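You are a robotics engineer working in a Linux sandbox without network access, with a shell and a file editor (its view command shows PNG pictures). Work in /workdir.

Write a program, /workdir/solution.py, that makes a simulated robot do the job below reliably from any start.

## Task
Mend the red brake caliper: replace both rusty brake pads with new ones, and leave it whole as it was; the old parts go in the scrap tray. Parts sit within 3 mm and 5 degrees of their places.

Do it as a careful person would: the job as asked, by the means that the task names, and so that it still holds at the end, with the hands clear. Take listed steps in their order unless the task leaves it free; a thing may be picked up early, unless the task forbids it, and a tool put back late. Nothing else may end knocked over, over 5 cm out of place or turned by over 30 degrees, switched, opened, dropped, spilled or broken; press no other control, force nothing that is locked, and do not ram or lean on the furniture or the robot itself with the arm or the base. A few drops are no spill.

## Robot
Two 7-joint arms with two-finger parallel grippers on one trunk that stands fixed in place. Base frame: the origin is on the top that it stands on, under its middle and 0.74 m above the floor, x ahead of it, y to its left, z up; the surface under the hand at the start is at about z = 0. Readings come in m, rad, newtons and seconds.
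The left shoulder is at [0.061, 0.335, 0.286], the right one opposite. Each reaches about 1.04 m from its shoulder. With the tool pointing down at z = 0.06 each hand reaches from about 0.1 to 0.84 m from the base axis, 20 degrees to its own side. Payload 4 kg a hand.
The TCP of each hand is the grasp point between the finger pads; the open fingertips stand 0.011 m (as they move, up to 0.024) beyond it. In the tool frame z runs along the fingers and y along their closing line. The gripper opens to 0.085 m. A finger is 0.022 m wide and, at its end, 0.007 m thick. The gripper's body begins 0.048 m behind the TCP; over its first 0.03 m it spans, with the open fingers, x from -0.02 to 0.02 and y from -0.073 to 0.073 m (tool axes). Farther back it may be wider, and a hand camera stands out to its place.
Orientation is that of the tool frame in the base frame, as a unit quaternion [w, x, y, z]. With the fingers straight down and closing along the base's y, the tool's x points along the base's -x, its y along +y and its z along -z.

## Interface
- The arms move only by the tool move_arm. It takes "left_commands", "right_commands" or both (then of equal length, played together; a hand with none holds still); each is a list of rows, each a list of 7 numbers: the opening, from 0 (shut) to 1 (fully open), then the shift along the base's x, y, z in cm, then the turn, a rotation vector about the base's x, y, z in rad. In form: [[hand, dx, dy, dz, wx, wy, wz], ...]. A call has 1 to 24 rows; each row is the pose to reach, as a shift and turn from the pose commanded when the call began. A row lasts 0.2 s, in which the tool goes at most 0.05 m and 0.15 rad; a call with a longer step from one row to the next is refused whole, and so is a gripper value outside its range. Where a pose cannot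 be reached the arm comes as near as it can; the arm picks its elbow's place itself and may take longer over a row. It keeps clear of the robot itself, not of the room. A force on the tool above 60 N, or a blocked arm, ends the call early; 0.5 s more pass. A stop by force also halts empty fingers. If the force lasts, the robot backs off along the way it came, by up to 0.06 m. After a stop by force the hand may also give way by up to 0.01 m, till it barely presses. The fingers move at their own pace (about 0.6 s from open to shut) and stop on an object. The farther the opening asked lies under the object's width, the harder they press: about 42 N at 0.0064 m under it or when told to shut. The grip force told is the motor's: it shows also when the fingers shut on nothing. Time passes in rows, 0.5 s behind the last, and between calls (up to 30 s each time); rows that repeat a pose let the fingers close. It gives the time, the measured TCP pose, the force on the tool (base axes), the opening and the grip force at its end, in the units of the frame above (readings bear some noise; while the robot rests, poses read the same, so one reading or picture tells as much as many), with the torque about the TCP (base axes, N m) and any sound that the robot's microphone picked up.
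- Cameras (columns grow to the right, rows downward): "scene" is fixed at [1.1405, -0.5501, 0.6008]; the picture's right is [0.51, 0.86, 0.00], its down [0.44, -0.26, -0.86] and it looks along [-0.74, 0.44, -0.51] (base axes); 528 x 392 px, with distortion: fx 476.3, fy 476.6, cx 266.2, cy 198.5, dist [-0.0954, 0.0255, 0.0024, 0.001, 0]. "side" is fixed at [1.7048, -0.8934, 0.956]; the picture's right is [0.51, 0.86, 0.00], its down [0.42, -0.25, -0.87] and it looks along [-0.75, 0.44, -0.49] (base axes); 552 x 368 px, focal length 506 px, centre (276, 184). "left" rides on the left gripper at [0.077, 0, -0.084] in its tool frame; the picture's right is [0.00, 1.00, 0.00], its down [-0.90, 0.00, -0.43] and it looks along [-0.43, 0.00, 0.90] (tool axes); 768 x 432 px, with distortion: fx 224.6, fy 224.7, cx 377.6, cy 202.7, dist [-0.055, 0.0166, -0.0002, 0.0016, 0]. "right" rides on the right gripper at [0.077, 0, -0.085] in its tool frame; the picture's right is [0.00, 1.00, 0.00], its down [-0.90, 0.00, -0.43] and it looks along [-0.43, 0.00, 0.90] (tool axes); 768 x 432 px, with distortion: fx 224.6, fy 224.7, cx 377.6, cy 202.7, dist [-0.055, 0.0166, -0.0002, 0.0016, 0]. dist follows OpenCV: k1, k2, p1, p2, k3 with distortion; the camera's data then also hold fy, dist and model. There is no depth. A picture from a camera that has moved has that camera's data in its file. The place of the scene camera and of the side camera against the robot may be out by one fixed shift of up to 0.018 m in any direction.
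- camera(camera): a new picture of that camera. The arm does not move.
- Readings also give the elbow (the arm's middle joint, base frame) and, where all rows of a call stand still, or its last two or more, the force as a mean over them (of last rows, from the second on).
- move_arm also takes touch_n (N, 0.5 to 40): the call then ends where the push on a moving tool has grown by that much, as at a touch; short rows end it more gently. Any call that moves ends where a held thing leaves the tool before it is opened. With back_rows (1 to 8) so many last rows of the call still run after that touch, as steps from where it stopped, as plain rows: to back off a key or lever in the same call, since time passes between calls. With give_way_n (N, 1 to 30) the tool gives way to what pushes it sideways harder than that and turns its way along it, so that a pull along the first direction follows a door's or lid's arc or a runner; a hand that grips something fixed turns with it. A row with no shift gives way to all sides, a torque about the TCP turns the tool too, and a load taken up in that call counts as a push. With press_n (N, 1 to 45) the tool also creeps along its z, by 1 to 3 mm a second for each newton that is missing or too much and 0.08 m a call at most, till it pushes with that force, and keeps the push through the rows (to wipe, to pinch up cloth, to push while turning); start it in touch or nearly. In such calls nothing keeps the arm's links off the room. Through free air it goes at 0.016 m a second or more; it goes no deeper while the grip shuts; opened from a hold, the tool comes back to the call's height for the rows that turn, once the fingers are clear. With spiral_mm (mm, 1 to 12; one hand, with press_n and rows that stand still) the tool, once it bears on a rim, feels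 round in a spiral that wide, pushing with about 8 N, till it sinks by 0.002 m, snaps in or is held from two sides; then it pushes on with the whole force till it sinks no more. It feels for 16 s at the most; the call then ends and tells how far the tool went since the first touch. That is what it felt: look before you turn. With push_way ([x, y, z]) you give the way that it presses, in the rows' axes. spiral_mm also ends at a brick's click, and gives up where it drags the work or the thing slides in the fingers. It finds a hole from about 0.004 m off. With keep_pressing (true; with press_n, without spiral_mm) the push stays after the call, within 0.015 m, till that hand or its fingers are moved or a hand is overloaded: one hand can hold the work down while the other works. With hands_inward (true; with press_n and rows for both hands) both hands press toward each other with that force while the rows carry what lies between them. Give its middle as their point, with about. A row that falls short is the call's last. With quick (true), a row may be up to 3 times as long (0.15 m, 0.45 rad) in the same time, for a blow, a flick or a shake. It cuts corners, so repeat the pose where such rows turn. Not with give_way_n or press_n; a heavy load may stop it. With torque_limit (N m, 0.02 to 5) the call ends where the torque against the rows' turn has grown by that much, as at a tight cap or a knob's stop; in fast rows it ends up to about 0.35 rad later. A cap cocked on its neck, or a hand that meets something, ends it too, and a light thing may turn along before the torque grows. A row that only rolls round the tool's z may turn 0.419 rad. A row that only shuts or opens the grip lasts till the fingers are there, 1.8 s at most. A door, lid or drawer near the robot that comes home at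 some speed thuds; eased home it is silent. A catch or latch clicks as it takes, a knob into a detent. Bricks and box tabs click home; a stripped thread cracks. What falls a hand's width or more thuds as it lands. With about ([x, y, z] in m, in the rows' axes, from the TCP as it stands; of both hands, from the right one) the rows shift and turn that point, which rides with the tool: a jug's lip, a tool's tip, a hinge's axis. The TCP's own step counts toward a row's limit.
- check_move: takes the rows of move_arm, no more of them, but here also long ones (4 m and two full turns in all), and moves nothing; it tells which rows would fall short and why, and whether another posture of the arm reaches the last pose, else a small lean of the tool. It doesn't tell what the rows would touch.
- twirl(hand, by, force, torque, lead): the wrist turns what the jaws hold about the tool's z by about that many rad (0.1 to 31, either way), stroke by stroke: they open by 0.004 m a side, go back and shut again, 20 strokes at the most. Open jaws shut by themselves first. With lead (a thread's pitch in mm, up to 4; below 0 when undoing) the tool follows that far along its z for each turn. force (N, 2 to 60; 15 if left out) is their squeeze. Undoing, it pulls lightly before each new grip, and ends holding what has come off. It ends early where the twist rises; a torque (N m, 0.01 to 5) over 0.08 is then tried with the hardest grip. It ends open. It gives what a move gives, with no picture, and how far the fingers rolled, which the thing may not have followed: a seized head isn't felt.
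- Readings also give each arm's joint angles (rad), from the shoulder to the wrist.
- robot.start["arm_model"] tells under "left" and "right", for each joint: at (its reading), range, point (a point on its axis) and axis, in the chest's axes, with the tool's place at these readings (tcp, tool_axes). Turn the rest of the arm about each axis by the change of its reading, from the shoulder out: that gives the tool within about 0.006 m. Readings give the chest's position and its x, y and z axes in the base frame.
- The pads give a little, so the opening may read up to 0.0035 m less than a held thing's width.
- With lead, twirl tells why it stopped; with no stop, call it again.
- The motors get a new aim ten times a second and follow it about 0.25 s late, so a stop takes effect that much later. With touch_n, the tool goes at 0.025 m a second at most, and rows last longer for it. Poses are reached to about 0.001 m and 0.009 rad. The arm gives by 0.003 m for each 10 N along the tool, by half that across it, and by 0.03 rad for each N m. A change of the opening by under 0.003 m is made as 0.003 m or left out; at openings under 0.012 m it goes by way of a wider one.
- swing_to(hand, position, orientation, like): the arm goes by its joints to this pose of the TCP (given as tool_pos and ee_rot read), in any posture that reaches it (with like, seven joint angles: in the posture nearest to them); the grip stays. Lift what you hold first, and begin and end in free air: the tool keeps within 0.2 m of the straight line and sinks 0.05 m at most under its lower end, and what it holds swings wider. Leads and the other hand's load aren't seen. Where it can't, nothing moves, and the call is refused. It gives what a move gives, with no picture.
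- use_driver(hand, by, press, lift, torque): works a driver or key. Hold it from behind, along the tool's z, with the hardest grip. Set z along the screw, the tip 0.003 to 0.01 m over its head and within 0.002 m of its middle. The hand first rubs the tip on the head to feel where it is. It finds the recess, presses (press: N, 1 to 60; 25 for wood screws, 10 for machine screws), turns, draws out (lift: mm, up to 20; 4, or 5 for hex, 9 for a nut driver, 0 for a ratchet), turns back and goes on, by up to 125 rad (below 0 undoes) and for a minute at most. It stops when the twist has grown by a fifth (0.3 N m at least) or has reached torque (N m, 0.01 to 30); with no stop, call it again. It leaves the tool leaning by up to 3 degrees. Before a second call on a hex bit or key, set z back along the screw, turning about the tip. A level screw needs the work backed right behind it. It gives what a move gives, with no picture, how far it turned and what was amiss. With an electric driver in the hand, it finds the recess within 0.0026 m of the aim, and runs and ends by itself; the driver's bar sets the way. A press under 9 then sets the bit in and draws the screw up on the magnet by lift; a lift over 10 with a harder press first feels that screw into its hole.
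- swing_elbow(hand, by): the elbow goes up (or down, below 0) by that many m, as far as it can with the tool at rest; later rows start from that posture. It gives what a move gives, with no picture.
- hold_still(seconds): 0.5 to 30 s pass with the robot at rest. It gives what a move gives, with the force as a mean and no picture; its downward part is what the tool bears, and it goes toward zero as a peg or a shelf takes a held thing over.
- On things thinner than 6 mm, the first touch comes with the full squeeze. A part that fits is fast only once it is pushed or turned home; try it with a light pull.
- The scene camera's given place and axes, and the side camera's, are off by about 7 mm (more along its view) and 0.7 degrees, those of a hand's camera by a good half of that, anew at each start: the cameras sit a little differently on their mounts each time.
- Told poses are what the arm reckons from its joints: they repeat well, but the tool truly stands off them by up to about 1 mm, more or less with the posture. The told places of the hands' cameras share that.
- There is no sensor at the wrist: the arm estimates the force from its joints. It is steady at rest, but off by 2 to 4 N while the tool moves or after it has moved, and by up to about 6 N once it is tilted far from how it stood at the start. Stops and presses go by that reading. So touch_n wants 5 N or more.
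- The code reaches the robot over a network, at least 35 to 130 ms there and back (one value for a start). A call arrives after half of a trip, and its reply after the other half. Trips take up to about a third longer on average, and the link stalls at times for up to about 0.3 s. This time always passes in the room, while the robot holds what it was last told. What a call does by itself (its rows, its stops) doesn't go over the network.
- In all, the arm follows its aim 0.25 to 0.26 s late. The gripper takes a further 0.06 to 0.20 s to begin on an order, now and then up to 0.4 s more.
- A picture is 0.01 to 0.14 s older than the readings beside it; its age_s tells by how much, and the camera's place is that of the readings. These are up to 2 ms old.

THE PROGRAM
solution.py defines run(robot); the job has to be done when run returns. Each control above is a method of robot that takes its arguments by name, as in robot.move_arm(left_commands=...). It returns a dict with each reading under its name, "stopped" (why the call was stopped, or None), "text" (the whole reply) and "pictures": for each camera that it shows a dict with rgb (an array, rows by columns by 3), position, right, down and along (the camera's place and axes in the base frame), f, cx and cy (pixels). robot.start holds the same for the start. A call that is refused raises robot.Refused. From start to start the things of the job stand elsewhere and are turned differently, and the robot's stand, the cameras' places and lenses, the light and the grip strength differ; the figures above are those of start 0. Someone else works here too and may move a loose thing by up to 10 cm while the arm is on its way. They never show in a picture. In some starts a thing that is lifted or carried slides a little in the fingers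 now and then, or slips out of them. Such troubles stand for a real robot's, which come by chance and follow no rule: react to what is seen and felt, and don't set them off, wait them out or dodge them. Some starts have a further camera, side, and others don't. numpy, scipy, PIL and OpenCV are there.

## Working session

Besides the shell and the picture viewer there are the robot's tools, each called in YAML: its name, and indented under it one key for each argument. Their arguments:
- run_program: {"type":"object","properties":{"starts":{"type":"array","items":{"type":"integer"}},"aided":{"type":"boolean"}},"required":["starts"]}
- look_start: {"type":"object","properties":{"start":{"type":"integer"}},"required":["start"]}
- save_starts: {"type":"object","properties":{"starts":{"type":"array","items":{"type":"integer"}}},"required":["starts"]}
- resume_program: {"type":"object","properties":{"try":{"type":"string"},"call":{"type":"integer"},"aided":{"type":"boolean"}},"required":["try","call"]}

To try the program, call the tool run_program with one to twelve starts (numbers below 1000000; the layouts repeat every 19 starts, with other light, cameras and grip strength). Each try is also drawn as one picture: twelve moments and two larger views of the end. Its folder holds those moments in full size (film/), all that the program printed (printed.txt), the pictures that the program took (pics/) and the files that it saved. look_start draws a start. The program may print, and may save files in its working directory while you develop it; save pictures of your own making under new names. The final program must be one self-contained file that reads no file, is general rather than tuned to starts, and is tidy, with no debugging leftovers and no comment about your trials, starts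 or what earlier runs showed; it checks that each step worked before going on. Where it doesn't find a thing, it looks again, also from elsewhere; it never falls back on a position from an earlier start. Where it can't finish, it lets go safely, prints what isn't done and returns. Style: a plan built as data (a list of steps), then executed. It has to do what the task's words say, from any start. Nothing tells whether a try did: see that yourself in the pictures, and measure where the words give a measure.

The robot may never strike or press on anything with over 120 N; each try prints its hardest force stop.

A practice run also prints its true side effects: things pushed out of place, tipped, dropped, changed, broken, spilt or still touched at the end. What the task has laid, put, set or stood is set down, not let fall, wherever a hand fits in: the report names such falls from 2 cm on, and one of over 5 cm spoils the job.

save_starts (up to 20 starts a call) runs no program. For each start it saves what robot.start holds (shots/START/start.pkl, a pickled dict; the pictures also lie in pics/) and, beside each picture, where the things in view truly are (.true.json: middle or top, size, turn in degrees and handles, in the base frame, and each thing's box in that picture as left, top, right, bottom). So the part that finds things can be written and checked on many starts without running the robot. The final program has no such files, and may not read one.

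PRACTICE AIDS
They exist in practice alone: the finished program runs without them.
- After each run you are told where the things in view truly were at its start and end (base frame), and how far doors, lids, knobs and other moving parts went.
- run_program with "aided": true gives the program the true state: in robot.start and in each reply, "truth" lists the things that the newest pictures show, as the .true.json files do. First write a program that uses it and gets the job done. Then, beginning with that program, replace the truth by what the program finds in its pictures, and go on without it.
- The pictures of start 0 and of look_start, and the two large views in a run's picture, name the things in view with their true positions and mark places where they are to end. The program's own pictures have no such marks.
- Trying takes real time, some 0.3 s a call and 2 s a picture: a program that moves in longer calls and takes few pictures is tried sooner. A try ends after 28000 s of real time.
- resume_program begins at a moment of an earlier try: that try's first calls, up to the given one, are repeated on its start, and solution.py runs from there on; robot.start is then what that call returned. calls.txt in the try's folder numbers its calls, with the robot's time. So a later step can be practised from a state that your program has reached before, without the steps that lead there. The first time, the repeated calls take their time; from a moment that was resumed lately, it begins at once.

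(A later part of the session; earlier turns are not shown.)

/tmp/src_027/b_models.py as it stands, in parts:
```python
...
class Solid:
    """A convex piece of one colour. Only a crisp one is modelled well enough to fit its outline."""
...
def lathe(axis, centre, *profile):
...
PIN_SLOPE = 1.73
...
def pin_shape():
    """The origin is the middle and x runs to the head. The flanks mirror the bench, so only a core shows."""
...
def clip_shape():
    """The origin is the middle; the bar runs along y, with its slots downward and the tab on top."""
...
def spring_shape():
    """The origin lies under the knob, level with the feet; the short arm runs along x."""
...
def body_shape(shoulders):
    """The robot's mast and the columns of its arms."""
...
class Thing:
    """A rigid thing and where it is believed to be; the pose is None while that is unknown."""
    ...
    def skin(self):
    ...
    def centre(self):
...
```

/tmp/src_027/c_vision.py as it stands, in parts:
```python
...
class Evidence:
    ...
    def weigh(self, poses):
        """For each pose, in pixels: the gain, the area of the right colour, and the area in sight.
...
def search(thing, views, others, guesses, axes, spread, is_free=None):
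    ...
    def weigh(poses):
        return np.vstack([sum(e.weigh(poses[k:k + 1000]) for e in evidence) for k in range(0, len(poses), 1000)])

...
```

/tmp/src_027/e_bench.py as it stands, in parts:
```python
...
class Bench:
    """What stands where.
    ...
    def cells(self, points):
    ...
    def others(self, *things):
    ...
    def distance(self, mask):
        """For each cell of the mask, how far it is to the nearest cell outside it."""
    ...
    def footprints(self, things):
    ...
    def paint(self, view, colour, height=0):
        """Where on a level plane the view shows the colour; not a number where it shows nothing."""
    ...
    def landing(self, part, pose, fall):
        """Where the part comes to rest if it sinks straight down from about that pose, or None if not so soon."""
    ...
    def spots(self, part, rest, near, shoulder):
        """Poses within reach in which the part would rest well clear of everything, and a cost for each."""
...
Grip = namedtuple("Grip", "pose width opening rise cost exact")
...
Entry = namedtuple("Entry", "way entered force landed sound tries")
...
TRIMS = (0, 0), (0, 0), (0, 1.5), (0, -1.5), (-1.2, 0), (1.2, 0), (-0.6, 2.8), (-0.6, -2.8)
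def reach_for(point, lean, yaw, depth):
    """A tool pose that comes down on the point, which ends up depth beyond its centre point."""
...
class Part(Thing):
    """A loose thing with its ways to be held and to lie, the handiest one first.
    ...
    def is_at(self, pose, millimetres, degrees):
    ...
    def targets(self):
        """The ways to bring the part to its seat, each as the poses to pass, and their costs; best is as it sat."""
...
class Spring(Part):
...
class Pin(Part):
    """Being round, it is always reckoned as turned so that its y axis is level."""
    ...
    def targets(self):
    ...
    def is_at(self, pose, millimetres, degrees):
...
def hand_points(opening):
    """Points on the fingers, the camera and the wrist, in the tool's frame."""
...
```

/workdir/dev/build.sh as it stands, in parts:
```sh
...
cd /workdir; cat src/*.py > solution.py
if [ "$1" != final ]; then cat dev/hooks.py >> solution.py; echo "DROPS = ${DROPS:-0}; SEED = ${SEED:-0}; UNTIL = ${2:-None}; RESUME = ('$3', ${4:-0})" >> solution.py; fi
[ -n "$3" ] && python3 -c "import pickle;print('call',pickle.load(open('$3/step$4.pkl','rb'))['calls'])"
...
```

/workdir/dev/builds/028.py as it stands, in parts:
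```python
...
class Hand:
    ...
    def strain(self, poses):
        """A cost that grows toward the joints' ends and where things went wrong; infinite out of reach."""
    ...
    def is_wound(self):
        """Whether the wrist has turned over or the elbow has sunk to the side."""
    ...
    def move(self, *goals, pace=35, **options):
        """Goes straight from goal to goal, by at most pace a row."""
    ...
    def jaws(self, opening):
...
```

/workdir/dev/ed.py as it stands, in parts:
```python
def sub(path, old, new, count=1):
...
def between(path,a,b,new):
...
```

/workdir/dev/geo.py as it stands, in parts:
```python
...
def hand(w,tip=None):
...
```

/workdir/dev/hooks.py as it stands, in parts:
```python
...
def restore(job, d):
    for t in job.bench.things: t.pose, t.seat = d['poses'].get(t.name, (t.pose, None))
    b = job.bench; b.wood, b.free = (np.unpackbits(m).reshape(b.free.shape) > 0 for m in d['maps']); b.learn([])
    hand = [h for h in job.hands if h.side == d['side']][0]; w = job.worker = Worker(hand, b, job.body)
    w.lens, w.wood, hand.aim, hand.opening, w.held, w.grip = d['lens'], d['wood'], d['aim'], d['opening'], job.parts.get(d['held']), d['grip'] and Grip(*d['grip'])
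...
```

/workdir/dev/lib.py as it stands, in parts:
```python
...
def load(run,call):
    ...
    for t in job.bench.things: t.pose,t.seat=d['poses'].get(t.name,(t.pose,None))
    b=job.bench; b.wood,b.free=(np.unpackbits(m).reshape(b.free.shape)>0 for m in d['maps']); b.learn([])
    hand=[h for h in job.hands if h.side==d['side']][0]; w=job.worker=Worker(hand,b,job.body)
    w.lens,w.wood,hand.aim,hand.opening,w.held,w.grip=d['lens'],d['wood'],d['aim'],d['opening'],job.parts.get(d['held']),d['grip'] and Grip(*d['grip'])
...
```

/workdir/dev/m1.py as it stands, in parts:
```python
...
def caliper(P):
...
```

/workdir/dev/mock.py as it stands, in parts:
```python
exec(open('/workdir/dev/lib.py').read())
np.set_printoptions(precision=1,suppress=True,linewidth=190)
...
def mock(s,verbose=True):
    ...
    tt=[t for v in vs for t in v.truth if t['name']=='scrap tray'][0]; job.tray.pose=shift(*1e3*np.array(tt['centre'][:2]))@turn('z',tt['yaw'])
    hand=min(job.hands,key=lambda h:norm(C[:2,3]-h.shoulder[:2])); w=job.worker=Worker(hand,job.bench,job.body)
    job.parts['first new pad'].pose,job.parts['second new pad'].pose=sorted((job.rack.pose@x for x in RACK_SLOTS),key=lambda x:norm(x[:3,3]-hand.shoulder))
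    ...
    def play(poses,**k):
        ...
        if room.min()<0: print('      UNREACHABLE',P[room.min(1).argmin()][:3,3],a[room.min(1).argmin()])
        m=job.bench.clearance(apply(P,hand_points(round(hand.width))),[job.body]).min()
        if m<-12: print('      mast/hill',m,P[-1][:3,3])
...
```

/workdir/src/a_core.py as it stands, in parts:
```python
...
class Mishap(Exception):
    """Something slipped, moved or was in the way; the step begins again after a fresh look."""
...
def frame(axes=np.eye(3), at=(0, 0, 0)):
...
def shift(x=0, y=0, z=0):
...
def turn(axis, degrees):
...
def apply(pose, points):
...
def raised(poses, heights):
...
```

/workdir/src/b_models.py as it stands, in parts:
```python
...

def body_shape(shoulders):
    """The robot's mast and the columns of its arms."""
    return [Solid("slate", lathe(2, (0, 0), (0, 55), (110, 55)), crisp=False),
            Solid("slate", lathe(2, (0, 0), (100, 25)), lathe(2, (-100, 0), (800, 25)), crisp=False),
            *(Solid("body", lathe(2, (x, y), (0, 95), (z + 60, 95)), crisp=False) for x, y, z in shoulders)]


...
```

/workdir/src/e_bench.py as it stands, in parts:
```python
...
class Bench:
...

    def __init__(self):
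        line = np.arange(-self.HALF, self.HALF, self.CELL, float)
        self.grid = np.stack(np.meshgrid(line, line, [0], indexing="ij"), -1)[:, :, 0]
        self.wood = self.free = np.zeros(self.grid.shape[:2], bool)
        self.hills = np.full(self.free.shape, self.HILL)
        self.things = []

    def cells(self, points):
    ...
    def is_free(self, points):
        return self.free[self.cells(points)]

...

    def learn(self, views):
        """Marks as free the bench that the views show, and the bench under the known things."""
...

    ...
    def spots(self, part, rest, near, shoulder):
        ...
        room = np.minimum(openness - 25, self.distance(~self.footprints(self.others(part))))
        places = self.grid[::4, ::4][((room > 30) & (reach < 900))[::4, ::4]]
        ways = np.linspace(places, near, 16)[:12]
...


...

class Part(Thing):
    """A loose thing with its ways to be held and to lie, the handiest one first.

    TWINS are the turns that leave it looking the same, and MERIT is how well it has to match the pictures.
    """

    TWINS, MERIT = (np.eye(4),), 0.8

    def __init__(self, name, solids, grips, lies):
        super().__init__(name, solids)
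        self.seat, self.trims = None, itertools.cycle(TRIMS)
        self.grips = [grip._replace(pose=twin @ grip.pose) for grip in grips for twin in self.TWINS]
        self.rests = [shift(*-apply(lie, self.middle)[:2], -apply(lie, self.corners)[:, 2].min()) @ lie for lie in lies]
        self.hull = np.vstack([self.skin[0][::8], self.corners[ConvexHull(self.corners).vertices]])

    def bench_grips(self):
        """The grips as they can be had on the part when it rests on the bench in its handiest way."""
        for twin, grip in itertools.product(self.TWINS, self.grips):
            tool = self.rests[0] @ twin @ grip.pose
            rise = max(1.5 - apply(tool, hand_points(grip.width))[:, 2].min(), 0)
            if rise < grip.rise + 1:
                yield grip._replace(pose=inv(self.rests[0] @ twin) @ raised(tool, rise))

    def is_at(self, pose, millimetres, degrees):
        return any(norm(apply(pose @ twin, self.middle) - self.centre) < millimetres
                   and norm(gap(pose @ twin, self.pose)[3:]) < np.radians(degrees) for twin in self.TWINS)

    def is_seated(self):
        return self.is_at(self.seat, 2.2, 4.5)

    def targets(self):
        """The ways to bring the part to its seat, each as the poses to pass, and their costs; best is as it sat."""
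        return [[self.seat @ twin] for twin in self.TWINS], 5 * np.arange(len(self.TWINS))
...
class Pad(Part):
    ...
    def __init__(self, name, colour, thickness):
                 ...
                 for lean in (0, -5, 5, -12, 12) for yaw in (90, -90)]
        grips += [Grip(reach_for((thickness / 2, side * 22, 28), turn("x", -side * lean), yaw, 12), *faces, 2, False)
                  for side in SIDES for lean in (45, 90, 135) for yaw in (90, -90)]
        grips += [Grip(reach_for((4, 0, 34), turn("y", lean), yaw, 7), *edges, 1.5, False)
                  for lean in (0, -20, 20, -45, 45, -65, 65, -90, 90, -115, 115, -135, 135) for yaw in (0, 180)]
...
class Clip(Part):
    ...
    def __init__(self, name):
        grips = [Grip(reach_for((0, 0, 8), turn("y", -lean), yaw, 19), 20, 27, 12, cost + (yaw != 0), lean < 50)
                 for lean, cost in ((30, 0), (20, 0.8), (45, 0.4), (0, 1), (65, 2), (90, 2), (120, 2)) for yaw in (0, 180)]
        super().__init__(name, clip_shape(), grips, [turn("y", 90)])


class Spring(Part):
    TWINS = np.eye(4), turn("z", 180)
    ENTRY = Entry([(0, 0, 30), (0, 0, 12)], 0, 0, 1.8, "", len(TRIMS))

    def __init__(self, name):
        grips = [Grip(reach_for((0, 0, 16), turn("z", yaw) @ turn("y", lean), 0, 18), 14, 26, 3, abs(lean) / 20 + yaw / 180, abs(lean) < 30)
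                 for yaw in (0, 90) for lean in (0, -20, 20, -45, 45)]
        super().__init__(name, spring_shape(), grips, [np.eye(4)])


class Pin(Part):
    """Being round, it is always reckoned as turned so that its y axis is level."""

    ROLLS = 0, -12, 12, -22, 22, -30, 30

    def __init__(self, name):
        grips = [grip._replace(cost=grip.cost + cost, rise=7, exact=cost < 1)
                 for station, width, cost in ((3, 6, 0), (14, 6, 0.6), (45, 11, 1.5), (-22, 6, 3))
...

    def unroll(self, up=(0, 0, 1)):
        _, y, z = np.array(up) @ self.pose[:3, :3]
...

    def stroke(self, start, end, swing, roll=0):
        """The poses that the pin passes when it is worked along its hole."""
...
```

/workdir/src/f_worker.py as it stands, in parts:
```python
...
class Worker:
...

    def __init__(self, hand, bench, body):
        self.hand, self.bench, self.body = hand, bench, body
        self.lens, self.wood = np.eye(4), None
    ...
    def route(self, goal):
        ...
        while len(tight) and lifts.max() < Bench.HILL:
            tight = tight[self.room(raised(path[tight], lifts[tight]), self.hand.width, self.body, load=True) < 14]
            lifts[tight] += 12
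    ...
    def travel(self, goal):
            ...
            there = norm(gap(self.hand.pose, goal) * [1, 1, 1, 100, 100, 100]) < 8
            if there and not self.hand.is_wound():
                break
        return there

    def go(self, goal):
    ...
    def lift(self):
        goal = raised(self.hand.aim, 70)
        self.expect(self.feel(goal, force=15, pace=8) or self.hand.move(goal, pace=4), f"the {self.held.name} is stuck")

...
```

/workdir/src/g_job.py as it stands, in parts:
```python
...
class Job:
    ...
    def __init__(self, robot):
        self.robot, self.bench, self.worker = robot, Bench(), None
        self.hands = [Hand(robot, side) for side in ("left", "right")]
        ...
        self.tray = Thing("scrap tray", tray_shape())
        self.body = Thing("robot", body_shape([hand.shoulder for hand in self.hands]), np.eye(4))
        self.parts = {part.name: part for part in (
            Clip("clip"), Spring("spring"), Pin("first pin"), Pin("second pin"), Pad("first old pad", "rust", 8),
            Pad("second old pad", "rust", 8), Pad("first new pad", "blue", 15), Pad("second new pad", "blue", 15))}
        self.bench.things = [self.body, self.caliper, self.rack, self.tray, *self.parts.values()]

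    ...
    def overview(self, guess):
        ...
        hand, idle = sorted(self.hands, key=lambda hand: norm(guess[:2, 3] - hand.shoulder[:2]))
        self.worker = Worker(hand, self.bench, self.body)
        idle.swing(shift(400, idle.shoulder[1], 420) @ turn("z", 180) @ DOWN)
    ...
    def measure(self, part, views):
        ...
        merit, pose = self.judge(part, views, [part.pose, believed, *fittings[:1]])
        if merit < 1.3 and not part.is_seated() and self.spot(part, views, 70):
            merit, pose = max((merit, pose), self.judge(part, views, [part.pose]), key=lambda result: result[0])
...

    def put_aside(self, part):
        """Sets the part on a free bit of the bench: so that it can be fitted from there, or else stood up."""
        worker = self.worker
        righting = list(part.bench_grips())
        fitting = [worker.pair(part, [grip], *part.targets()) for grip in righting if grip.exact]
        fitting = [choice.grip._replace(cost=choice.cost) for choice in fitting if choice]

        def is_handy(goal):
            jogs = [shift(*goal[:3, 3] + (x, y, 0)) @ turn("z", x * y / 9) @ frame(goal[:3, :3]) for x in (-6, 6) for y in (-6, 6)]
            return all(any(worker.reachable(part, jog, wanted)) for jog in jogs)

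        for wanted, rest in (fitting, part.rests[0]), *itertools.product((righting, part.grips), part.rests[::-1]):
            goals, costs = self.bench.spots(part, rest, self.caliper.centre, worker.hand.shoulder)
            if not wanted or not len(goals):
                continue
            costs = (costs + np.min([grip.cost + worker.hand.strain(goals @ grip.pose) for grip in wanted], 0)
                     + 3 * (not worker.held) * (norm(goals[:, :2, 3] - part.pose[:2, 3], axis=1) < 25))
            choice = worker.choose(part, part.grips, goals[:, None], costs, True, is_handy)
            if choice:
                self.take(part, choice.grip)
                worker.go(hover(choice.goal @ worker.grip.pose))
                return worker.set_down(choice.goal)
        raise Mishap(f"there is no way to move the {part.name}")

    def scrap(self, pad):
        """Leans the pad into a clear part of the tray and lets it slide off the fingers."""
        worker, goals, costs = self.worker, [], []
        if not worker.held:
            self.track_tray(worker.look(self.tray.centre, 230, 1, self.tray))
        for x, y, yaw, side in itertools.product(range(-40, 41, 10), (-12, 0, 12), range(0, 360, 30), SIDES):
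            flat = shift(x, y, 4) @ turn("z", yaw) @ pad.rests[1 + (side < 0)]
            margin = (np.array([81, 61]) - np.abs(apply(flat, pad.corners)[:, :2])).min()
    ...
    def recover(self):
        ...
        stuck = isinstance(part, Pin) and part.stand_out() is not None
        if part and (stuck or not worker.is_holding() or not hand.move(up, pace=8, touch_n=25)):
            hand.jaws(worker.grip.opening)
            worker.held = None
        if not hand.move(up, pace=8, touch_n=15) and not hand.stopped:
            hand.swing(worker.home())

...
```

```bash
cd /workdir && python3 - <<'E'
exec(open('/workdir/dev/ed.py').read())
# 1 resync
sub('f_worker.py','''            if there and not self.hand.is_wound():
                break
''','''            if there and not self.hand.is_wound():
                break
            self.hand.aim = self.hand.pose
''')
# 2 empty views
sub('c_vision.py','''        return np.vstack([sum(e.weigh(poses[k:k + 1000]) for e in evidence) for k in range(0, len(poses), 1000)])''',
'''        batches = np.array_split(poses, len(poses) // 1000 + 1)
        return np.vstack([sum((e.weigh(batch) for e in evidence), np.zeros((len(batch), 3))) for batch in batches])''')
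# 3 bare bench, body in the bench
sub('b_models.py' if 'def body_shape' in open('/workdir/src/b_models.py').read() else 'a_core.py','''    return [Solid("slate", lathe(2, (0, 0), (0, 55), (110, 55)), crisp=False),
            Solid("slate", lathe(2, (0, 0), (100, 25))''','''    return [Solid("body", lathe(2, (0, 0), (0, 55), (110, 55)), crisp=False),
            Solid("body", lathe(2, (0, 0), (100, 25))''')
for f in ('c_vision.py','e_bench.py','g_job.py'): sub(f,'is_free','is_bare',0)
sub('e_bench.py','''    def __init__(self):
        line''','''    def __init__(self, body, things):
        self.body, self.things = body, [body, *things]
        line''')
sub('e_bench.py','''        self.wood = self.free = np.zeros(self.grid.shape[:2], bool)
        self.hills = np.full(self.free.shape, self.HILL)
        self.things = []
''','''        self.wood = self.bare = self.free = np.zeros(self.grid.shape[:2], bool)
        self.hills = np.full(self.free.shape, self.HILL)
''')
sub('e_bench.py','return self.free[self.cells(points)]','return self.bare[self.cells(points)]')
between('e_bench.py','    def learn(self','        gaps = ','''    def widen(self, mask, things):
        """The mask with the footprints of the things, and without small gaps."""
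        mask = mask | (self.distance(~self.footprints(things)) < 15)
        return cv2.morphologyEx(np.uint8(mask), cv2.MORPH_CLOSE, np.ones((5, 5))) > 0

    def learn(self, views):
        """Takes as bare the wood that the views show and that under known things; around the robot it is free, too."""
        for view in views:
            wood = cv2.morphologyEx(np.uint8(self.paint(view, "wood") > 0.5), cv2.MORPH_OPEN, np.ones((3, 3)))
            self.wood = self.wood | (wood > 0)
        self.bare = self.widen(self.bare | self.wood, self.others(self.body))
        self.free = self.widen(self.bare, [self.body])
''')
sub('g_job.py','''        self.robot, self.bench, self.worker = robot, Bench(), None''','''        self.robot, self.worker = robot, None''')
sub('g_job.py','''        self.body = Thing("robot", body_shape([hand.shoulder for hand in self.hands]), np.eye(4))
''','')
sub('g_job.py','''        self.bench.things = [self.body, self.caliper, self.rack, self.tray, *self.parts.values()]''',
'''        body = Thing("robot", body_shape([hand.shoulder for hand in self.hands]), np.eye(4))
        self.bench = Bench(body, [self.caliper, self.rack, self.tray, *self.parts.values()])''')
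sub('g_job.py','Worker(hand, self.bench, self.body)','Worker(hand, self.bench)')
sub('f_worker.py','''    def __init__(self, hand, bench, body):
        self.hand, self.bench, self.body = hand, bench, body''','''    def __init__(self, hand, bench):
        self.hand, self.bench = hand, bench''')
sub('f_worker.py','self.hand.width, self.body, load','self.hand.width, self.bench.body, load')
# 4 landing after a slip
sub('g_job.py','''        if part and (stuck or not worker.is_holding() or not hand.move(up, pace=8, touch_n=25)):
            hand.jaws(worker.grip.opening)
            worker.held = None
''','''        if part and (stuck or not worker.is_holding() or not hand.move(up, pace=8, touch_n=25)):
            hand.jaws(worker.grip.opening)
            worker.held, landing = None, self.bench.landing(part, part.pose, part.centre[2])
            part.pose = part.pose if stuck or landing is None else landing
''')
# 5 parts
between('e_bench.py','class Part(Thing):','    def is_at(self','''class Part(Thing):
    """A loose thing with its ways to be held and to lie, the handiest one first.

    TWINS are the turns that leave it looking the same, LEANS are the turns from which it falls into the
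    handiest way, and MERIT is how well it has to match the pictures.
    """

    TWINS, LEANS, MERIT = (np.eye(4),), (), 0.8

    def __init__(self, name, solids, grips, lies):
        super().__init__(name, solids)
        self.seat, self.trims, self.been = None, itertools.cycle(TRIMS), []
        self.grips = [grip._replace(pose=twin @ grip.pose) for grip in grips for twin in self.TWINS]
        self.rests, self.leans = [*map(self.on_bench, lies)], [*map(self.on_bench, self.LEANS)]
        self.hull = np.vstack([self.skin[0][::8], self.corners[ConvexHull(self.corners).vertices]])

    def on_bench(self, lie):
        return shift(*-apply(lie, self.middle)[:2], -apply(lie, self.corners)[:, 2].min()) @ lie

    def bench_grips(self, rests, tilt):
        """The grips that clear the bench in one of the rests and lean no more than tilt, each also as it sits then."""
        for rest, twin, grip in itertools.product(rests, self.TWINS, self.grips):
            tool = rest @ twin @ grip.pose
            rise = max(1.5 - apply(tool, hand_points(grip.width))[:, 2].min(), 0)
            if rise < grip.rise + 1 and -tool[2, 2] > np.cos(np.radians(tilt)):
                yield grip, grip._replace(pose=inv(rest @ twin) @ raised(tool, rise))

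    def way_out(self):
        """The shift that frees the part before it can be lifted."""
        return np.eye(4)

''')
sub('e_bench.py','''        grips += [Grip(reach_for((thickness / 2, side * 22, 28), turn("x", -side * lean), yaw, 12), *faces, 2, False)
                  for side in SIDES for lean in (45, 90, 135) for yaw in (90, -90)]
''','''        grips += [Grip(reach_for((width / 2, side * y, z), turn("x", -side * lean), yaw, depth), width, width + 11, 3, cost, False)
                  for y, z, width, depth, cost, leans in ((22, 28, thickness, 12, 2, (45, 90, 135)), (27, 57, 5, 18, 3, range(-45, 91, 22)),
                                                          (27, 10, thickness, 17, 3, range(68, 181, 22)))
                  for side in SIDES for lean in leans for yaw in (90, -90)]
''')
sub('e_bench.py','''cost + (yaw != 0), lean < 50)''','''cost + (yaw != 0), lean < 40)''')
sub('e_bench.py','''        super().__init__(name, clip_shape(), grips''','''        grips += [Grip(reach_for((0, 0, -8), turn("y", -lean), yaw, 12), 72, 82, 12, 3, False) for lean in range(0, 181, 30) for yaw in (0, 180)]
        grips += [Grip(reach_for((0, y, z), turn("x", lean), yaw, 17), width, width + 12, 3, 3.5, False)
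                  for y, z, width, leans in ((0, 9, 6, range(-60, 61, 30)), (-27, -7, 2, range(30, 181, 30))) for lean in leans for yaw in (90, -90)]
        super().__init__(name, clip_shape(), grips''')
between('e_bench.py','class Spring(Part):','class Pin(Part):','''class Spring(Part):
    TWINS, LEANS, MERIT = (np.eye(4), turn("z", 180)), (turn("y", 35), turn("y", 55)), 1.1
    ENTRY = Entry([(0, 0, 30), (0, 0, 12)], 0, 0, 1.8, "", len(TRIMS))

    def __init__(self, name):
        grips = [Grip(reach_for((0, 0, 16), turn("z", yaw) @ turn("y", lean), 0, 18), 14, 26, 3, abs(lean) / 20 + yaw / 180, abs(lean) < 30)
                 for yaw in (0, 90) for lean in (0, -20, 20, -45, 45)]
        grips += [Grip(reach_for((0, 0, 8), turn("y", lean), yaw, 12), 71, 83, 5, 2.5, False) for lean in range(0, 181, 15) for yaw in (0, 180)]
        grips += [Grip(reach_for((0, 24, 7.5), turn("x", lean), yaw, 17), 16, 28, 3, 3.5, False) for lean in range(-210, 31, 30) for yaw in (90, -90)]
        super().__init__(name, spring_shape(), grips, [np.eye(4), turn("y", 180), turn("y", 143.3)])

    def doubles(self):
        return [self.pose @ shift(z=7) @ turn("z", yaw) @ turn("y", tilt) @ shift(z=-7) for yaw in (0, 90) for tilt in (0, 180)]


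''')
between('e_bench.py','''        grips = [grip._replace(cost=grip.cost + cost, rise=7, exact=cost < 1)''','''    def unroll''','''        grips = [grip._replace(cost=grip.cost + cost, rise=7) for station, cost in ((3, 0), (14, 0.6)) for grip in self.grips_at(station, 6, (0,))]
        grips += [grip._replace(cost=grip.cost / 2 + 1.5 + abs(station - 15) / 30, opening=width + 8, rise=7, exact=False)
                  for station, width in ((45, 11), (23, 6), (0, 6), (-20, 6), (-38, 6))
                  for grip in self.grips_at(station, width, (0, -24, 24, -45, 45), (0, -18, 18, -38, 38), 18)]
        super().__init__(name, pin_shape(), grips, [turn("y", -PIN_SLOPE)])
        self.pushed_from = np.inf

    @staticmethod
    def grips_at(station, width, rolls=ROLLS, pitches=(0, -15, 15), depth=17):
        return [Grip(reach_for((station, 0, 0), turn("x", roll) @ turn("y", pitch), yaw, depth), width, width + 15, 0,
                     abs(roll) / 20 + abs(pitch) / 15 + (yaw == 0) / 4, True)
                for roll in rolls for pitch in pitches for yaw in (180, 0)]

''')
sub('e_bench.py','''    def stroke(self, start''','''    def way_out(self):
        depth, *aside = apply(inv(self.seat) @ self.pose, (-52, 0, 0))
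        return shift(*self.pose[:3, 0] * (43 - depth)) if 0 < depth < 39 and norm(aside) < 6 else np.eye(4)

    def stroke(self, start''')
sub('f_worker.py','''        goal = raised(self.hand.aim, 70)
''','''        freed = self.held.way_out() @ self.hand.aim
        if not np.allclose(freed, self.hand.aim):
            self.feel(freed, force=25)
        goal = raised(self.hand.aim, 70)
''')
# 7 own side
sub('e_bench.py','''        places = self.grid[::4, ::4][((room > 30) & (reach < 900))[::4, ::4]]''','''        own_side = np.abs(self.grid[..., 1] - shoulder[1]) < 480
        places = self.grid[::4, ::4][((room > 30) & (reach < 900) & own_side)[::4, ::4]]''')
# 6 put_aside
between('g_job.py','    def put_aside(self','    def scrap(self','''    def put_aside(self, part):
        """Sets the part on a free bit of the bench, as near as can be to lying ready to be fitted."""
        worker, ready = self.worker, part.rests[0]
        fitting = [grip._replace(cost=choice.cost) for grip, sitting in part.bench_grips([ready], 75)
                   if grip.exact and (choice := worker.pair(part, [sitting], *part.targets()))]
        righting = [grip for grip, _ in part.bench_grips([ready, *part.leans], 50)]
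        stages = [(fitting, ready), *((part.grips[:8], rest) for rest in part.leans + [ready] * bool(part.leans)),
                  *itertools.product((righting, part.grips[:60]), part.rests[::-1])]

        def is_handy(goal):
            jogs = [shift(*goal[:3, 3] + (x, y, 0)) @ turn("z", x * y / 9) @ frame(goal[:3, :3]) for x in (-6, 6) for y in (-6, 6)]
            grips = (worker.reachable(part, jog, wanted) for jog in jogs)
            return (all(worker.pair(part, some, *part.targets()) if wanted is fitting else any(some) for some in grips)
                    and len(worker.viewpoints(goal[:3, 3], 170, 2, part)) == 2)

        if not worker.held:
            part.been.append(part.centre)
        for wanted, rest in stages:
            goals, costs = self.bench.spots(part, rest, self.caliper.centre, worker.hand.shoulder)
            if not wanted or not len(goals):
                continue
            costs += np.min([grip.cost + worker.hand.strain(goals @ grip.pose) for grip in wanted], 0)
            costs += sum(3 * (norm(goals[:, :2, 3] - place[:2], axis=1) < 40) for place in part.been)
            choice = worker.choose(part, part.grips, goals[:, None], costs, True, is_handy)
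            if choice:
                self.take(part, choice.grip)
                worker.go(hover(choice.goal @ worker.grip.pose))
                return worker.set_down(choice.goal)
        raise Mishap(f"there is no way to move the {part.name}")

''')
sub('g_job.py','if merit < 1.3 and not part.is_seated()','if merit < max(1.3, part.MERIT + 0.6) and not part.is_seated()')
import re
for f in ('lib.py','mock.py','hooks.py'):
    s=open('/workdir/dev/'+f).read()
    s=s.replace('Worker(hand,b,job.body)','Worker(hand,b)').replace('Worker(hand, b, job.body)','Worker(hand, b)').replace('Worker(hand,job.bench,job.body)','Worker(hand,job.bench)').replace('[job.body]','[job.bench.body]')
    s=s.replace('b.wood,b.free=(np.unpackbits(m).reshape(b.free.shape)>0 for m in d[\'maps\']); b.learn([])','b.wood=np.unpackbits(d[\'maps\'][0]).reshape(b.free.shape)>0; b.bare=b.widen(b.wood,[t for t in (job.caliper,job.rack,job.tray) if t.pose is not None]); b.learn([])')
    s=s.replace("b.wood, b.free = (np.unpackbits(m).reshape(b.free.shape) > 0 for m in d['maps']); b.learn([])","b.wood = np.unpackbits(d['maps'][0]).reshape(b.free.shape) > 0; b.learn([])")
    open('/workdir/dev/'+f,'w').write(s)
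E
grep -n "def body_shape" src/*.py; grep -n "b.wood" dev/lib.py dev/hooks.py | cut -c1-150; timeout 500 python3 -u dev/mock.py v 6 | cut -c1-130 | tail -32
```

```text
src/b_models.py:116:def body_shape(shoulders):
dev/lib.py:42:    b=job.bench; b.wood=np.unpackbits(d['maps'][0]).reshape(b.free.shape)>0; b.bare=b.widen(b.wood,[t for t in (job.caliper,job.rack,job
dev/hooks.py:60:    b = job.bench; b.wood = np.unpackbits(d['maps'][0]).reshape(b.free.shape) > 0; b.learn([])
   grip [ 9.5  0.  24.5] w 20 c 0.0 z [ 0.5 -0.  -0.9] goal [340.  80.   3.] z [ 0.4  0.7 -0.5] strain 0.8 6.1s
draw the first pin
   grip [51.  0. 17.] w 11 c 0.2 z [-0.  0. -1.] goal [528.  162.5  96. ] z [-0.  0. -1.] strain 0.0 0.0s
   grip [23.5  0.  17. ] w 6 c 0.2 z [-0.  0. -1.] goal [493.  162.5  96. ] z [-0.  0. -1.] strain 0.0 0.0s
   grip [23.5  0.  17. ] w 6 c 0.0 z [-0.  0. -1.] goal [660.  200.2   4.4] z [ 0.  0. -1.] strain 0.0 0.4s
draw the second pin
   grip [51.  0. 17.] w 11 c 0.2 z [-0.  0. -1.] goal [528.  107.5  96. ] z [-0.  0. -1.] strain 0.0 0.0s
   grip [23.5  0.  17. ] w 6 c 0.2 z [-0.  0. -1.] goal [493.  107.5  96. ] z [-0.  0. -1.] strain 0.0 0.0s
   grip [23.5  0.  17. ] w 6 c 0.0 z [-0.  0. -1.] goal [400.  220.2   4.4] z [ 0.  0. -1.] strain 0.0 0.4s
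lift the spring off
   grip [ 0.  0. 34.] w 14 c 0.0 z [-0.  0. -1.] goal [260.  20.   0.] z [-0.  0. -1.] strain 0.0 0.5s
scrap the first old pad
   grip [ 4.  0. 57.] w 8 c 0.0 z [ 0.  0. -1.] goal [270.8 295.6  14. ] z [-0.2  0.7 -0.7] strain 0.0 0.1s
scrap the second old pad
   grip [ 4.  0. 57.] w 8 c 0.0 z [-0. -0. -1.] goal [190.8 210.2   6. ] z [-0.7 -0.2 -0.7] strain 0.0 0.2s
fit the first new pad
   grip [ 7.5  0.  57. ] w 15 c 0.0 z [-0. -0. -1.] goal [504. 135.  40.] z [ 0.  0. -1.] strain 0.0 0.0s
fit the second new pad
   none
   grip [ 6.4  0.  40.6] w 76 c 1.5 z [ 0.3 -0.  -0.9] goal [520.  272.5   0. ] z [-0.  -0.3 -0.9] strain 0.0 0.4s
   grip [ 7.5  0.  57. ] w 15 c 0.0 z [-0.  0. -1.] goal [556. 135.  40.] z [-0. -0. -1.] strain 0.0 0.0s
put the spring back
   grip [ 0.  0. 34.] w 14 c 0.0 z [-0. -0. -1.] goal [530. 135.  84.] z [-0. -0. -1.] strain 0.0 0.0s
push the first pin home
   grip [ 3.2  0.  22. ] w 6 c 0.2 z [ 0.  0. -1.] goal [431.  162.5  96. ] z [-0.  0. -1.] strain 0.0 0.1s
   grip [68.  2. 18.] w 0 c 0.2 z [-0. -0. -1.] goal [482.  162.5  96. ] z [-0.  0. -1.] strain 0.0 0.0s
push the second pin home
   grip [ 3.2  0.  22. ] w 6 c 0.2 z [-0.  0. -1.] goal [431.  107.5  96. ] z [-0.  0. -1.] strain 0.0 0.1s
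   grip [68.  2. 18.] w 0 c 0.2 z [-0. -0. -1.] goal [482.  107.5  96. ] z [-0.  0. -1.] strain 0.0 0.0s
snap the clip on
   grip [18.5  0.  25.9] w 20 c 2.6 z [ 0.5  0.8 -0.3] goal [571. 135. 106.] z [ 0.3 -0.  -0.9] strain 0.0 0.0s
start 6 rows 2821 cpu 13
```

```bash
cd /workdir && wc -l src/*.py && cat src/a_core.py src/b_models.py
```

```text
   77 src/a_core.py
  182 src/b_models.py
  267 src/c_vision.py
  139 src/d_arm.py
  311 src/e_bench.py
  260 src/f_worker.py
  454 src/g_job.py
 1690 total
"""Replaces both pads of a brake caliper with one arm and its hand camera.

Lengths are millimetres and poses are 4 x 4 matrices in the robot's base frame. The caliper's own
frame stands on the bench under its middle, with x from the clip toward the heads of the pins.
"""
import itertools
from collections import namedtuple
from copy import copy
from functools import cache, cached_property

import cv2
import numpy as np
from numpy.linalg import inv, norm
from scipy.ndimage import maximum_filter1d
from scipy.spatial import ConvexHull
from scipy.spatial.transform import Rotation


class GiveUp(Exception):
    """The job cannot be carried on."""


class Mishap(Exception):
    """Something slipped, moved or was in the way; the step begins again after a fresh look."""


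# ---------------------------------------------------------------------------------------- poses

def frame(axes=np.eye(3), at=(0, 0, 0)):
    pose = np.eye(4)
    pose[:3, :3], pose[:3, 3] = axes, at
    return pose


def shift(x=0, y=0, z=0):
    return frame(at=(x, y, z))


def nudge(step):
    """The pose of a shift (three numbers) and a rotation vector (three more)."""
    return frame(cv2.Rodrigues(np.array(step[3:], float))[0], step[:3])


def turn(axis, degrees):
    return nudge(np.radians(degrees) * np.eye(6)[3 + "xyz".index(axis)])


def apply(pose, points):
    """Moves points by one pose, or by each of a stack of poses."""
    return np.asarray(points) @ np.swapaxes(pose[..., :3, :3], -1, -2) + (
        pose[..., None, :3, 3] if pose.ndim > 2 else pose[:3, 3])


def gap(start, end):
    """The shift and the rotation vector, in base axes, that lead from one pose to another."""
    return np.r_[end[:3, 3] - start[:3, 3], Rotation.from_matrix(end[:3, :3] @ start[:3, :3].T).as_rotvec()]


def raised(poses, heights):
    return poses + np.multiply.outer(heights, shift(z=1) - np.eye(4))


def blend(start, end, share):
    step = gap(start, end) * share
    return frame(nudge(step)[:3, :3] @ start[:3, :3], start[:3, 3] + step[:3])


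def scatter(pose):
    """The pose, and four more a little to its sides."""
    return [pose @ shift(*step) for step in ((0, 0), (5, 0), (-5, 0), (0, 5), (0, -5))]


def wrap(angle):
    return (angle + np.pi) % (2 * np.pi) - np.pi


DOWN = turn("y", 180)


# --------------------------------------------------------------------------------------- shapes

class Solid:
    """A convex piece of one colour. Only a crisp one is modelled well enough to fit its outline."""

    def __init__(self, colour, *points, crisp=True):
        hull = ConvexHull(np.vstack(points))
        self.colour, self.crisp, self.area = colour, crisp, hull.area
        self.points = hull.points[hull.vertices]
        self.planes = np.unique(hull.equations.round(4), axis=0)
        self.facets, self.normals = hull.points[hull.simplices], hull.equations[:, :3]

    def moved(self, pose):
        return Solid(self.colour, apply(pose, self.points), crisp=self.crisp)


def box(x, y, z):
    return np.array(list(itertools.product(x, y, z)), float)


def prism(axis, ends, outline):
    return np.vstack([np.insert(np.array(outline, float), axis, end, 1) for end in ends])


def ring(centre, radius, count=16):
    angles = np.arange(count) * 2 * np.pi / count
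    return np.c_[np.cos(angles), np.sin(angles)] * radius + centre


def lathe(axis, centre, *profile):
    return np.vstack([prism(axis, [height], ring(centre, radius)) for height, radius in profile])


def rounded(first, second, radius):
    """The outline of a rectangle with round corners."""
    inner = [(min(side) + radius, max(side) - radius) for side in (first, second)]
    return np.vstack([ring(corner, radius) for corner in itertools.product(*inner)])


def both(half):
    return -half, half


SIDES = (-1, 1)
PIN_Y, PIN_Z = 27.5, 96
PIN_SLOPE = 1.73


def caliper_shape():
    arc = np.linspace(0.25, np.pi - 0.25, 16)
    flank = [(s * y, z) for s in SIDES for y, z in ((59, 69.6), (63.5, 64), (63.5, 41), (59, 34.6))]
    solids = [Solid("slate", box(both(85.9), both(85.9), (0, 6))),
              Solid("dark", box(both(26), both(45), (6, 40)), crisp=False),
              Solid("steel", prism(0, both(10), np.c_[82 * np.cos(arc), 82 * np.sin(arc) - 13]), crisp=False),
              Solid("dark", lathe(2, (0, 49), (78, 5), (97, 4)), crisp=False)]
    for s in SIDES:
        solids += [Solid("red", prism(0, both(26.3), rounded((s * 38.9, s * 62.7), (45, 78.2), 1.5))),
                   Solid("red", prism(0, (s * 26.7, s * 46.3), flank)),
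                   Solid("red", lathe(0, (0, 50.6), (s * 40, 19.4), (s * 58.6, 19.4), (s * 61.6, 16.4)))]
        for t in SIDES:
            solids += [Solid("red", prism(0, (s * 26.4, s * 38.9), [*ring((t * PIN_Y, PIN_Z), 8.2), (t * 16, 69), (t * 38, 69)])),
                       Solid("steel", lathe(2, (s * 73, t * 73), (6, 6), (10, 4)), crisp=False),
                       Solid("dark", lathe(0, (t * 49, 55), (s * 44, 6), (s * 51, 6)), crisp=False)]
    return solids


def pad_shape(colour, thickness):
    """The origin is the middle of the back's lower edge; x runs to the lining and z to the ears."""
    solids = [Solid(colour, prism(0, (0, 5), rounded(both(38), (0, 48), 3))),
              Solid("dark", box((5, thickness), both(35.5), (1, 43)))]
    for s in SIDES:
        solids += [Solid(colour, box((0, 5), (s * 8.2, s * 35.5), (45, 51))),
                   Solid(colour, prism(0, (0, 5), rounded((s * 19, s * 35.5), (45, 65), 3)))]
    return solids


def pin_shape():
    """The origin is the middle and x runs to the head. The flanks mirror the bench, so only a core shows."""
    solids = []
    for radius, profile in (3, ((-52, 1.5), (-47.5, 3), (38, 3))), (5.5, ((37.5, 5.5), (51.5, 5.5))):
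        whole = lathe(0, (0, 0), *profile)
        solids += [Solid("steel", whole * (1, 0.7, 0.45) + (0, 0, 0.5 * radius)),
                   Solid("mirror", whole * (1, 0.1, 0.5) - (0, 0, 0.5 * radius), crisp=False)]
    return solids


def clip_shape():
    """The origin is the middle; the bar runs along y, with its slots downward and the tab on top."""
    solids = [Solid("gold", box(both(3), both(10), (-1, 17))),
              Solid("gold", box(both(1.15), both(36), (-8.5, -1))),
              Solid("gold", box(both(1.15), both(24.6), (-17, -8)))]
    return solids + [Solid("gold", box(both(1.15), (s * 30.4, s * 36), (-17, -8))) for s in SIDES]


def spring_shape():
    """The origin lies under the knob, level with the feet; the short arm runs along x."""
    solids = [Solid("steel", box(both(28.5), both(7), (4.5, 6.5))),
              Solid("steel", box(both(8), both(34), (6.5, 8.5))),
              Solid("steel", box(both(7), both(7), (6, 22.5)))]
    for s in SIDES:
        solids += [Solid("steel", box(both(8), (s * 33.5, s * 35.5), (7, 14))),
                   Solid("steel", box(both(8), (s * 33.5, s * 35.5), (0, 7)), crisp=False)]
    return solids


def rack_shape():
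    return [Solid("pale", prism(2, (0, 17.5), rounded(both(62.5), both(46.5), 3))),
            *(Solid("slot", box((s * 21, s * 43), both(42), (17, 17.6)), crisp=False) for s in SIDES)]


RACK_SLOTS = shift(-39.5, 0, 4), shift(24.5, 0, 4)


def body_shape(shoulders):
    """The robot's mast and the columns of its arms."""
    return [Solid("body", lathe(2, (0, 0), (0, 55), (110, 55)), crisp=False),
            Solid("body", lathe(2, (0, 0), (100, 25)), lathe(2, (-100, 0), (800, 25)), crisp=False),
            *(Solid("body", lathe(2, (x, y), (0, 95), (z + 60, 95)), crisp=False) for x, y, z in shoulders)]


def tray_shape():
    """The outside of the walls mirrors the bench, so the rim is the edge to go by."""
    outer = rounded(both(85), both(65), 10)
    solids = [Solid("pale", prism(2, (0, 3), outer * 0.97), crisp=False)]
    for axis, half in enumerate((85, 65)):
        for s in SIDES:
            wall = outer[s * outer[:, axis] > half - 4]
            solids += [Solid("steel", prism(2, (29, 30), wall)), Solid("wood", prism(2, (0, 29), wall), crisp=False),
                       Solid("steel", prism(2, (0, 29), wall * 0.98), crisp=False)]
    return solids


def fingertip(opening):
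    """How far the fingertips stand beyond the tool's centre point."""
    return np.interp(opening, [20, 40, 60, 71, 85], [24.3, 22.6, 19.3, 16.5, 11])


def hand_shape(opening):
    tip, solids = fingertip(opening), [Solid("hand", box(both(38), both(40), (-80, -55)), crisp=False)]
    for s in SIDES:
        y = s * opening / 2
        solids += [Solid("hand", box(both(11), (y, y + s * 7), (tip - 38, tip)), crisp=False),
                   Solid("hand", box(both(12), (y + s * 5, y + s * 12), [tip - 8]),
                         box(both(20), (y + s * 2, y + s * 32), [tip - 40]),
                         box(both(20), (s * 10, s * 73), (-60, -48)), crisp=False)]
    return solids


def surface(solids, spacing):
    """Points spread over the outside of the solids, their normals and colours, and the area of each."""
    random, points, normals, colours = np.random.default_rng(0), [], [], []
    for solid in solids:
        a, b, c = np.moveaxis(solid.facets, 1, 0)
        areas = np.cumsum(norm(np.cross(b - a, c - a), axis=1) / 2)
        facet = np.searchsorted(areas, np.arange(spacing ** 2 / 2, areas[-1], spacing ** 2))
        spots = np.einsum("ij,ijk->ik", random.dirichlet([1, 1, 1], len(facet)), solid.facets[facet])
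        above = spots + 0.3 * solid.normals[facet]
        bare = np.all([(above @ other.planes[:, :3].T + other.planes[:, 3]).max(1) > 0 for other in solids], 0)
        points.append(spots[bare])
        normals.append(solid.normals[facet][bare])
        colours += [solid.colour] * bare.sum()
    return np.float32(np.vstack(points)), np.float32(np.vstack(normals)), np.array(colours), spacing ** 2


class Thing:
    """A rigid thing and where it is believed to be; the pose is None while that is unknown."""

    def __init__(self, name, solids, pose=None):
        self.name, self.solids, self.pose = name, solids, pose
        self.corners = np.vstack([solid.points for solid in solids])
        self.middle = (self.corners.min(0) + self.corners.max(0)) / 2
        self.radius = norm(self.corners - self.middle, axis=1).max()

    @cached_property
    def skin(self):
        return surface(self.solids, np.sqrt(sum(solid.area for solid in self.solids) / 700))

    @property
    def centre(self):
        return apply(self.pose, self.middle)
```

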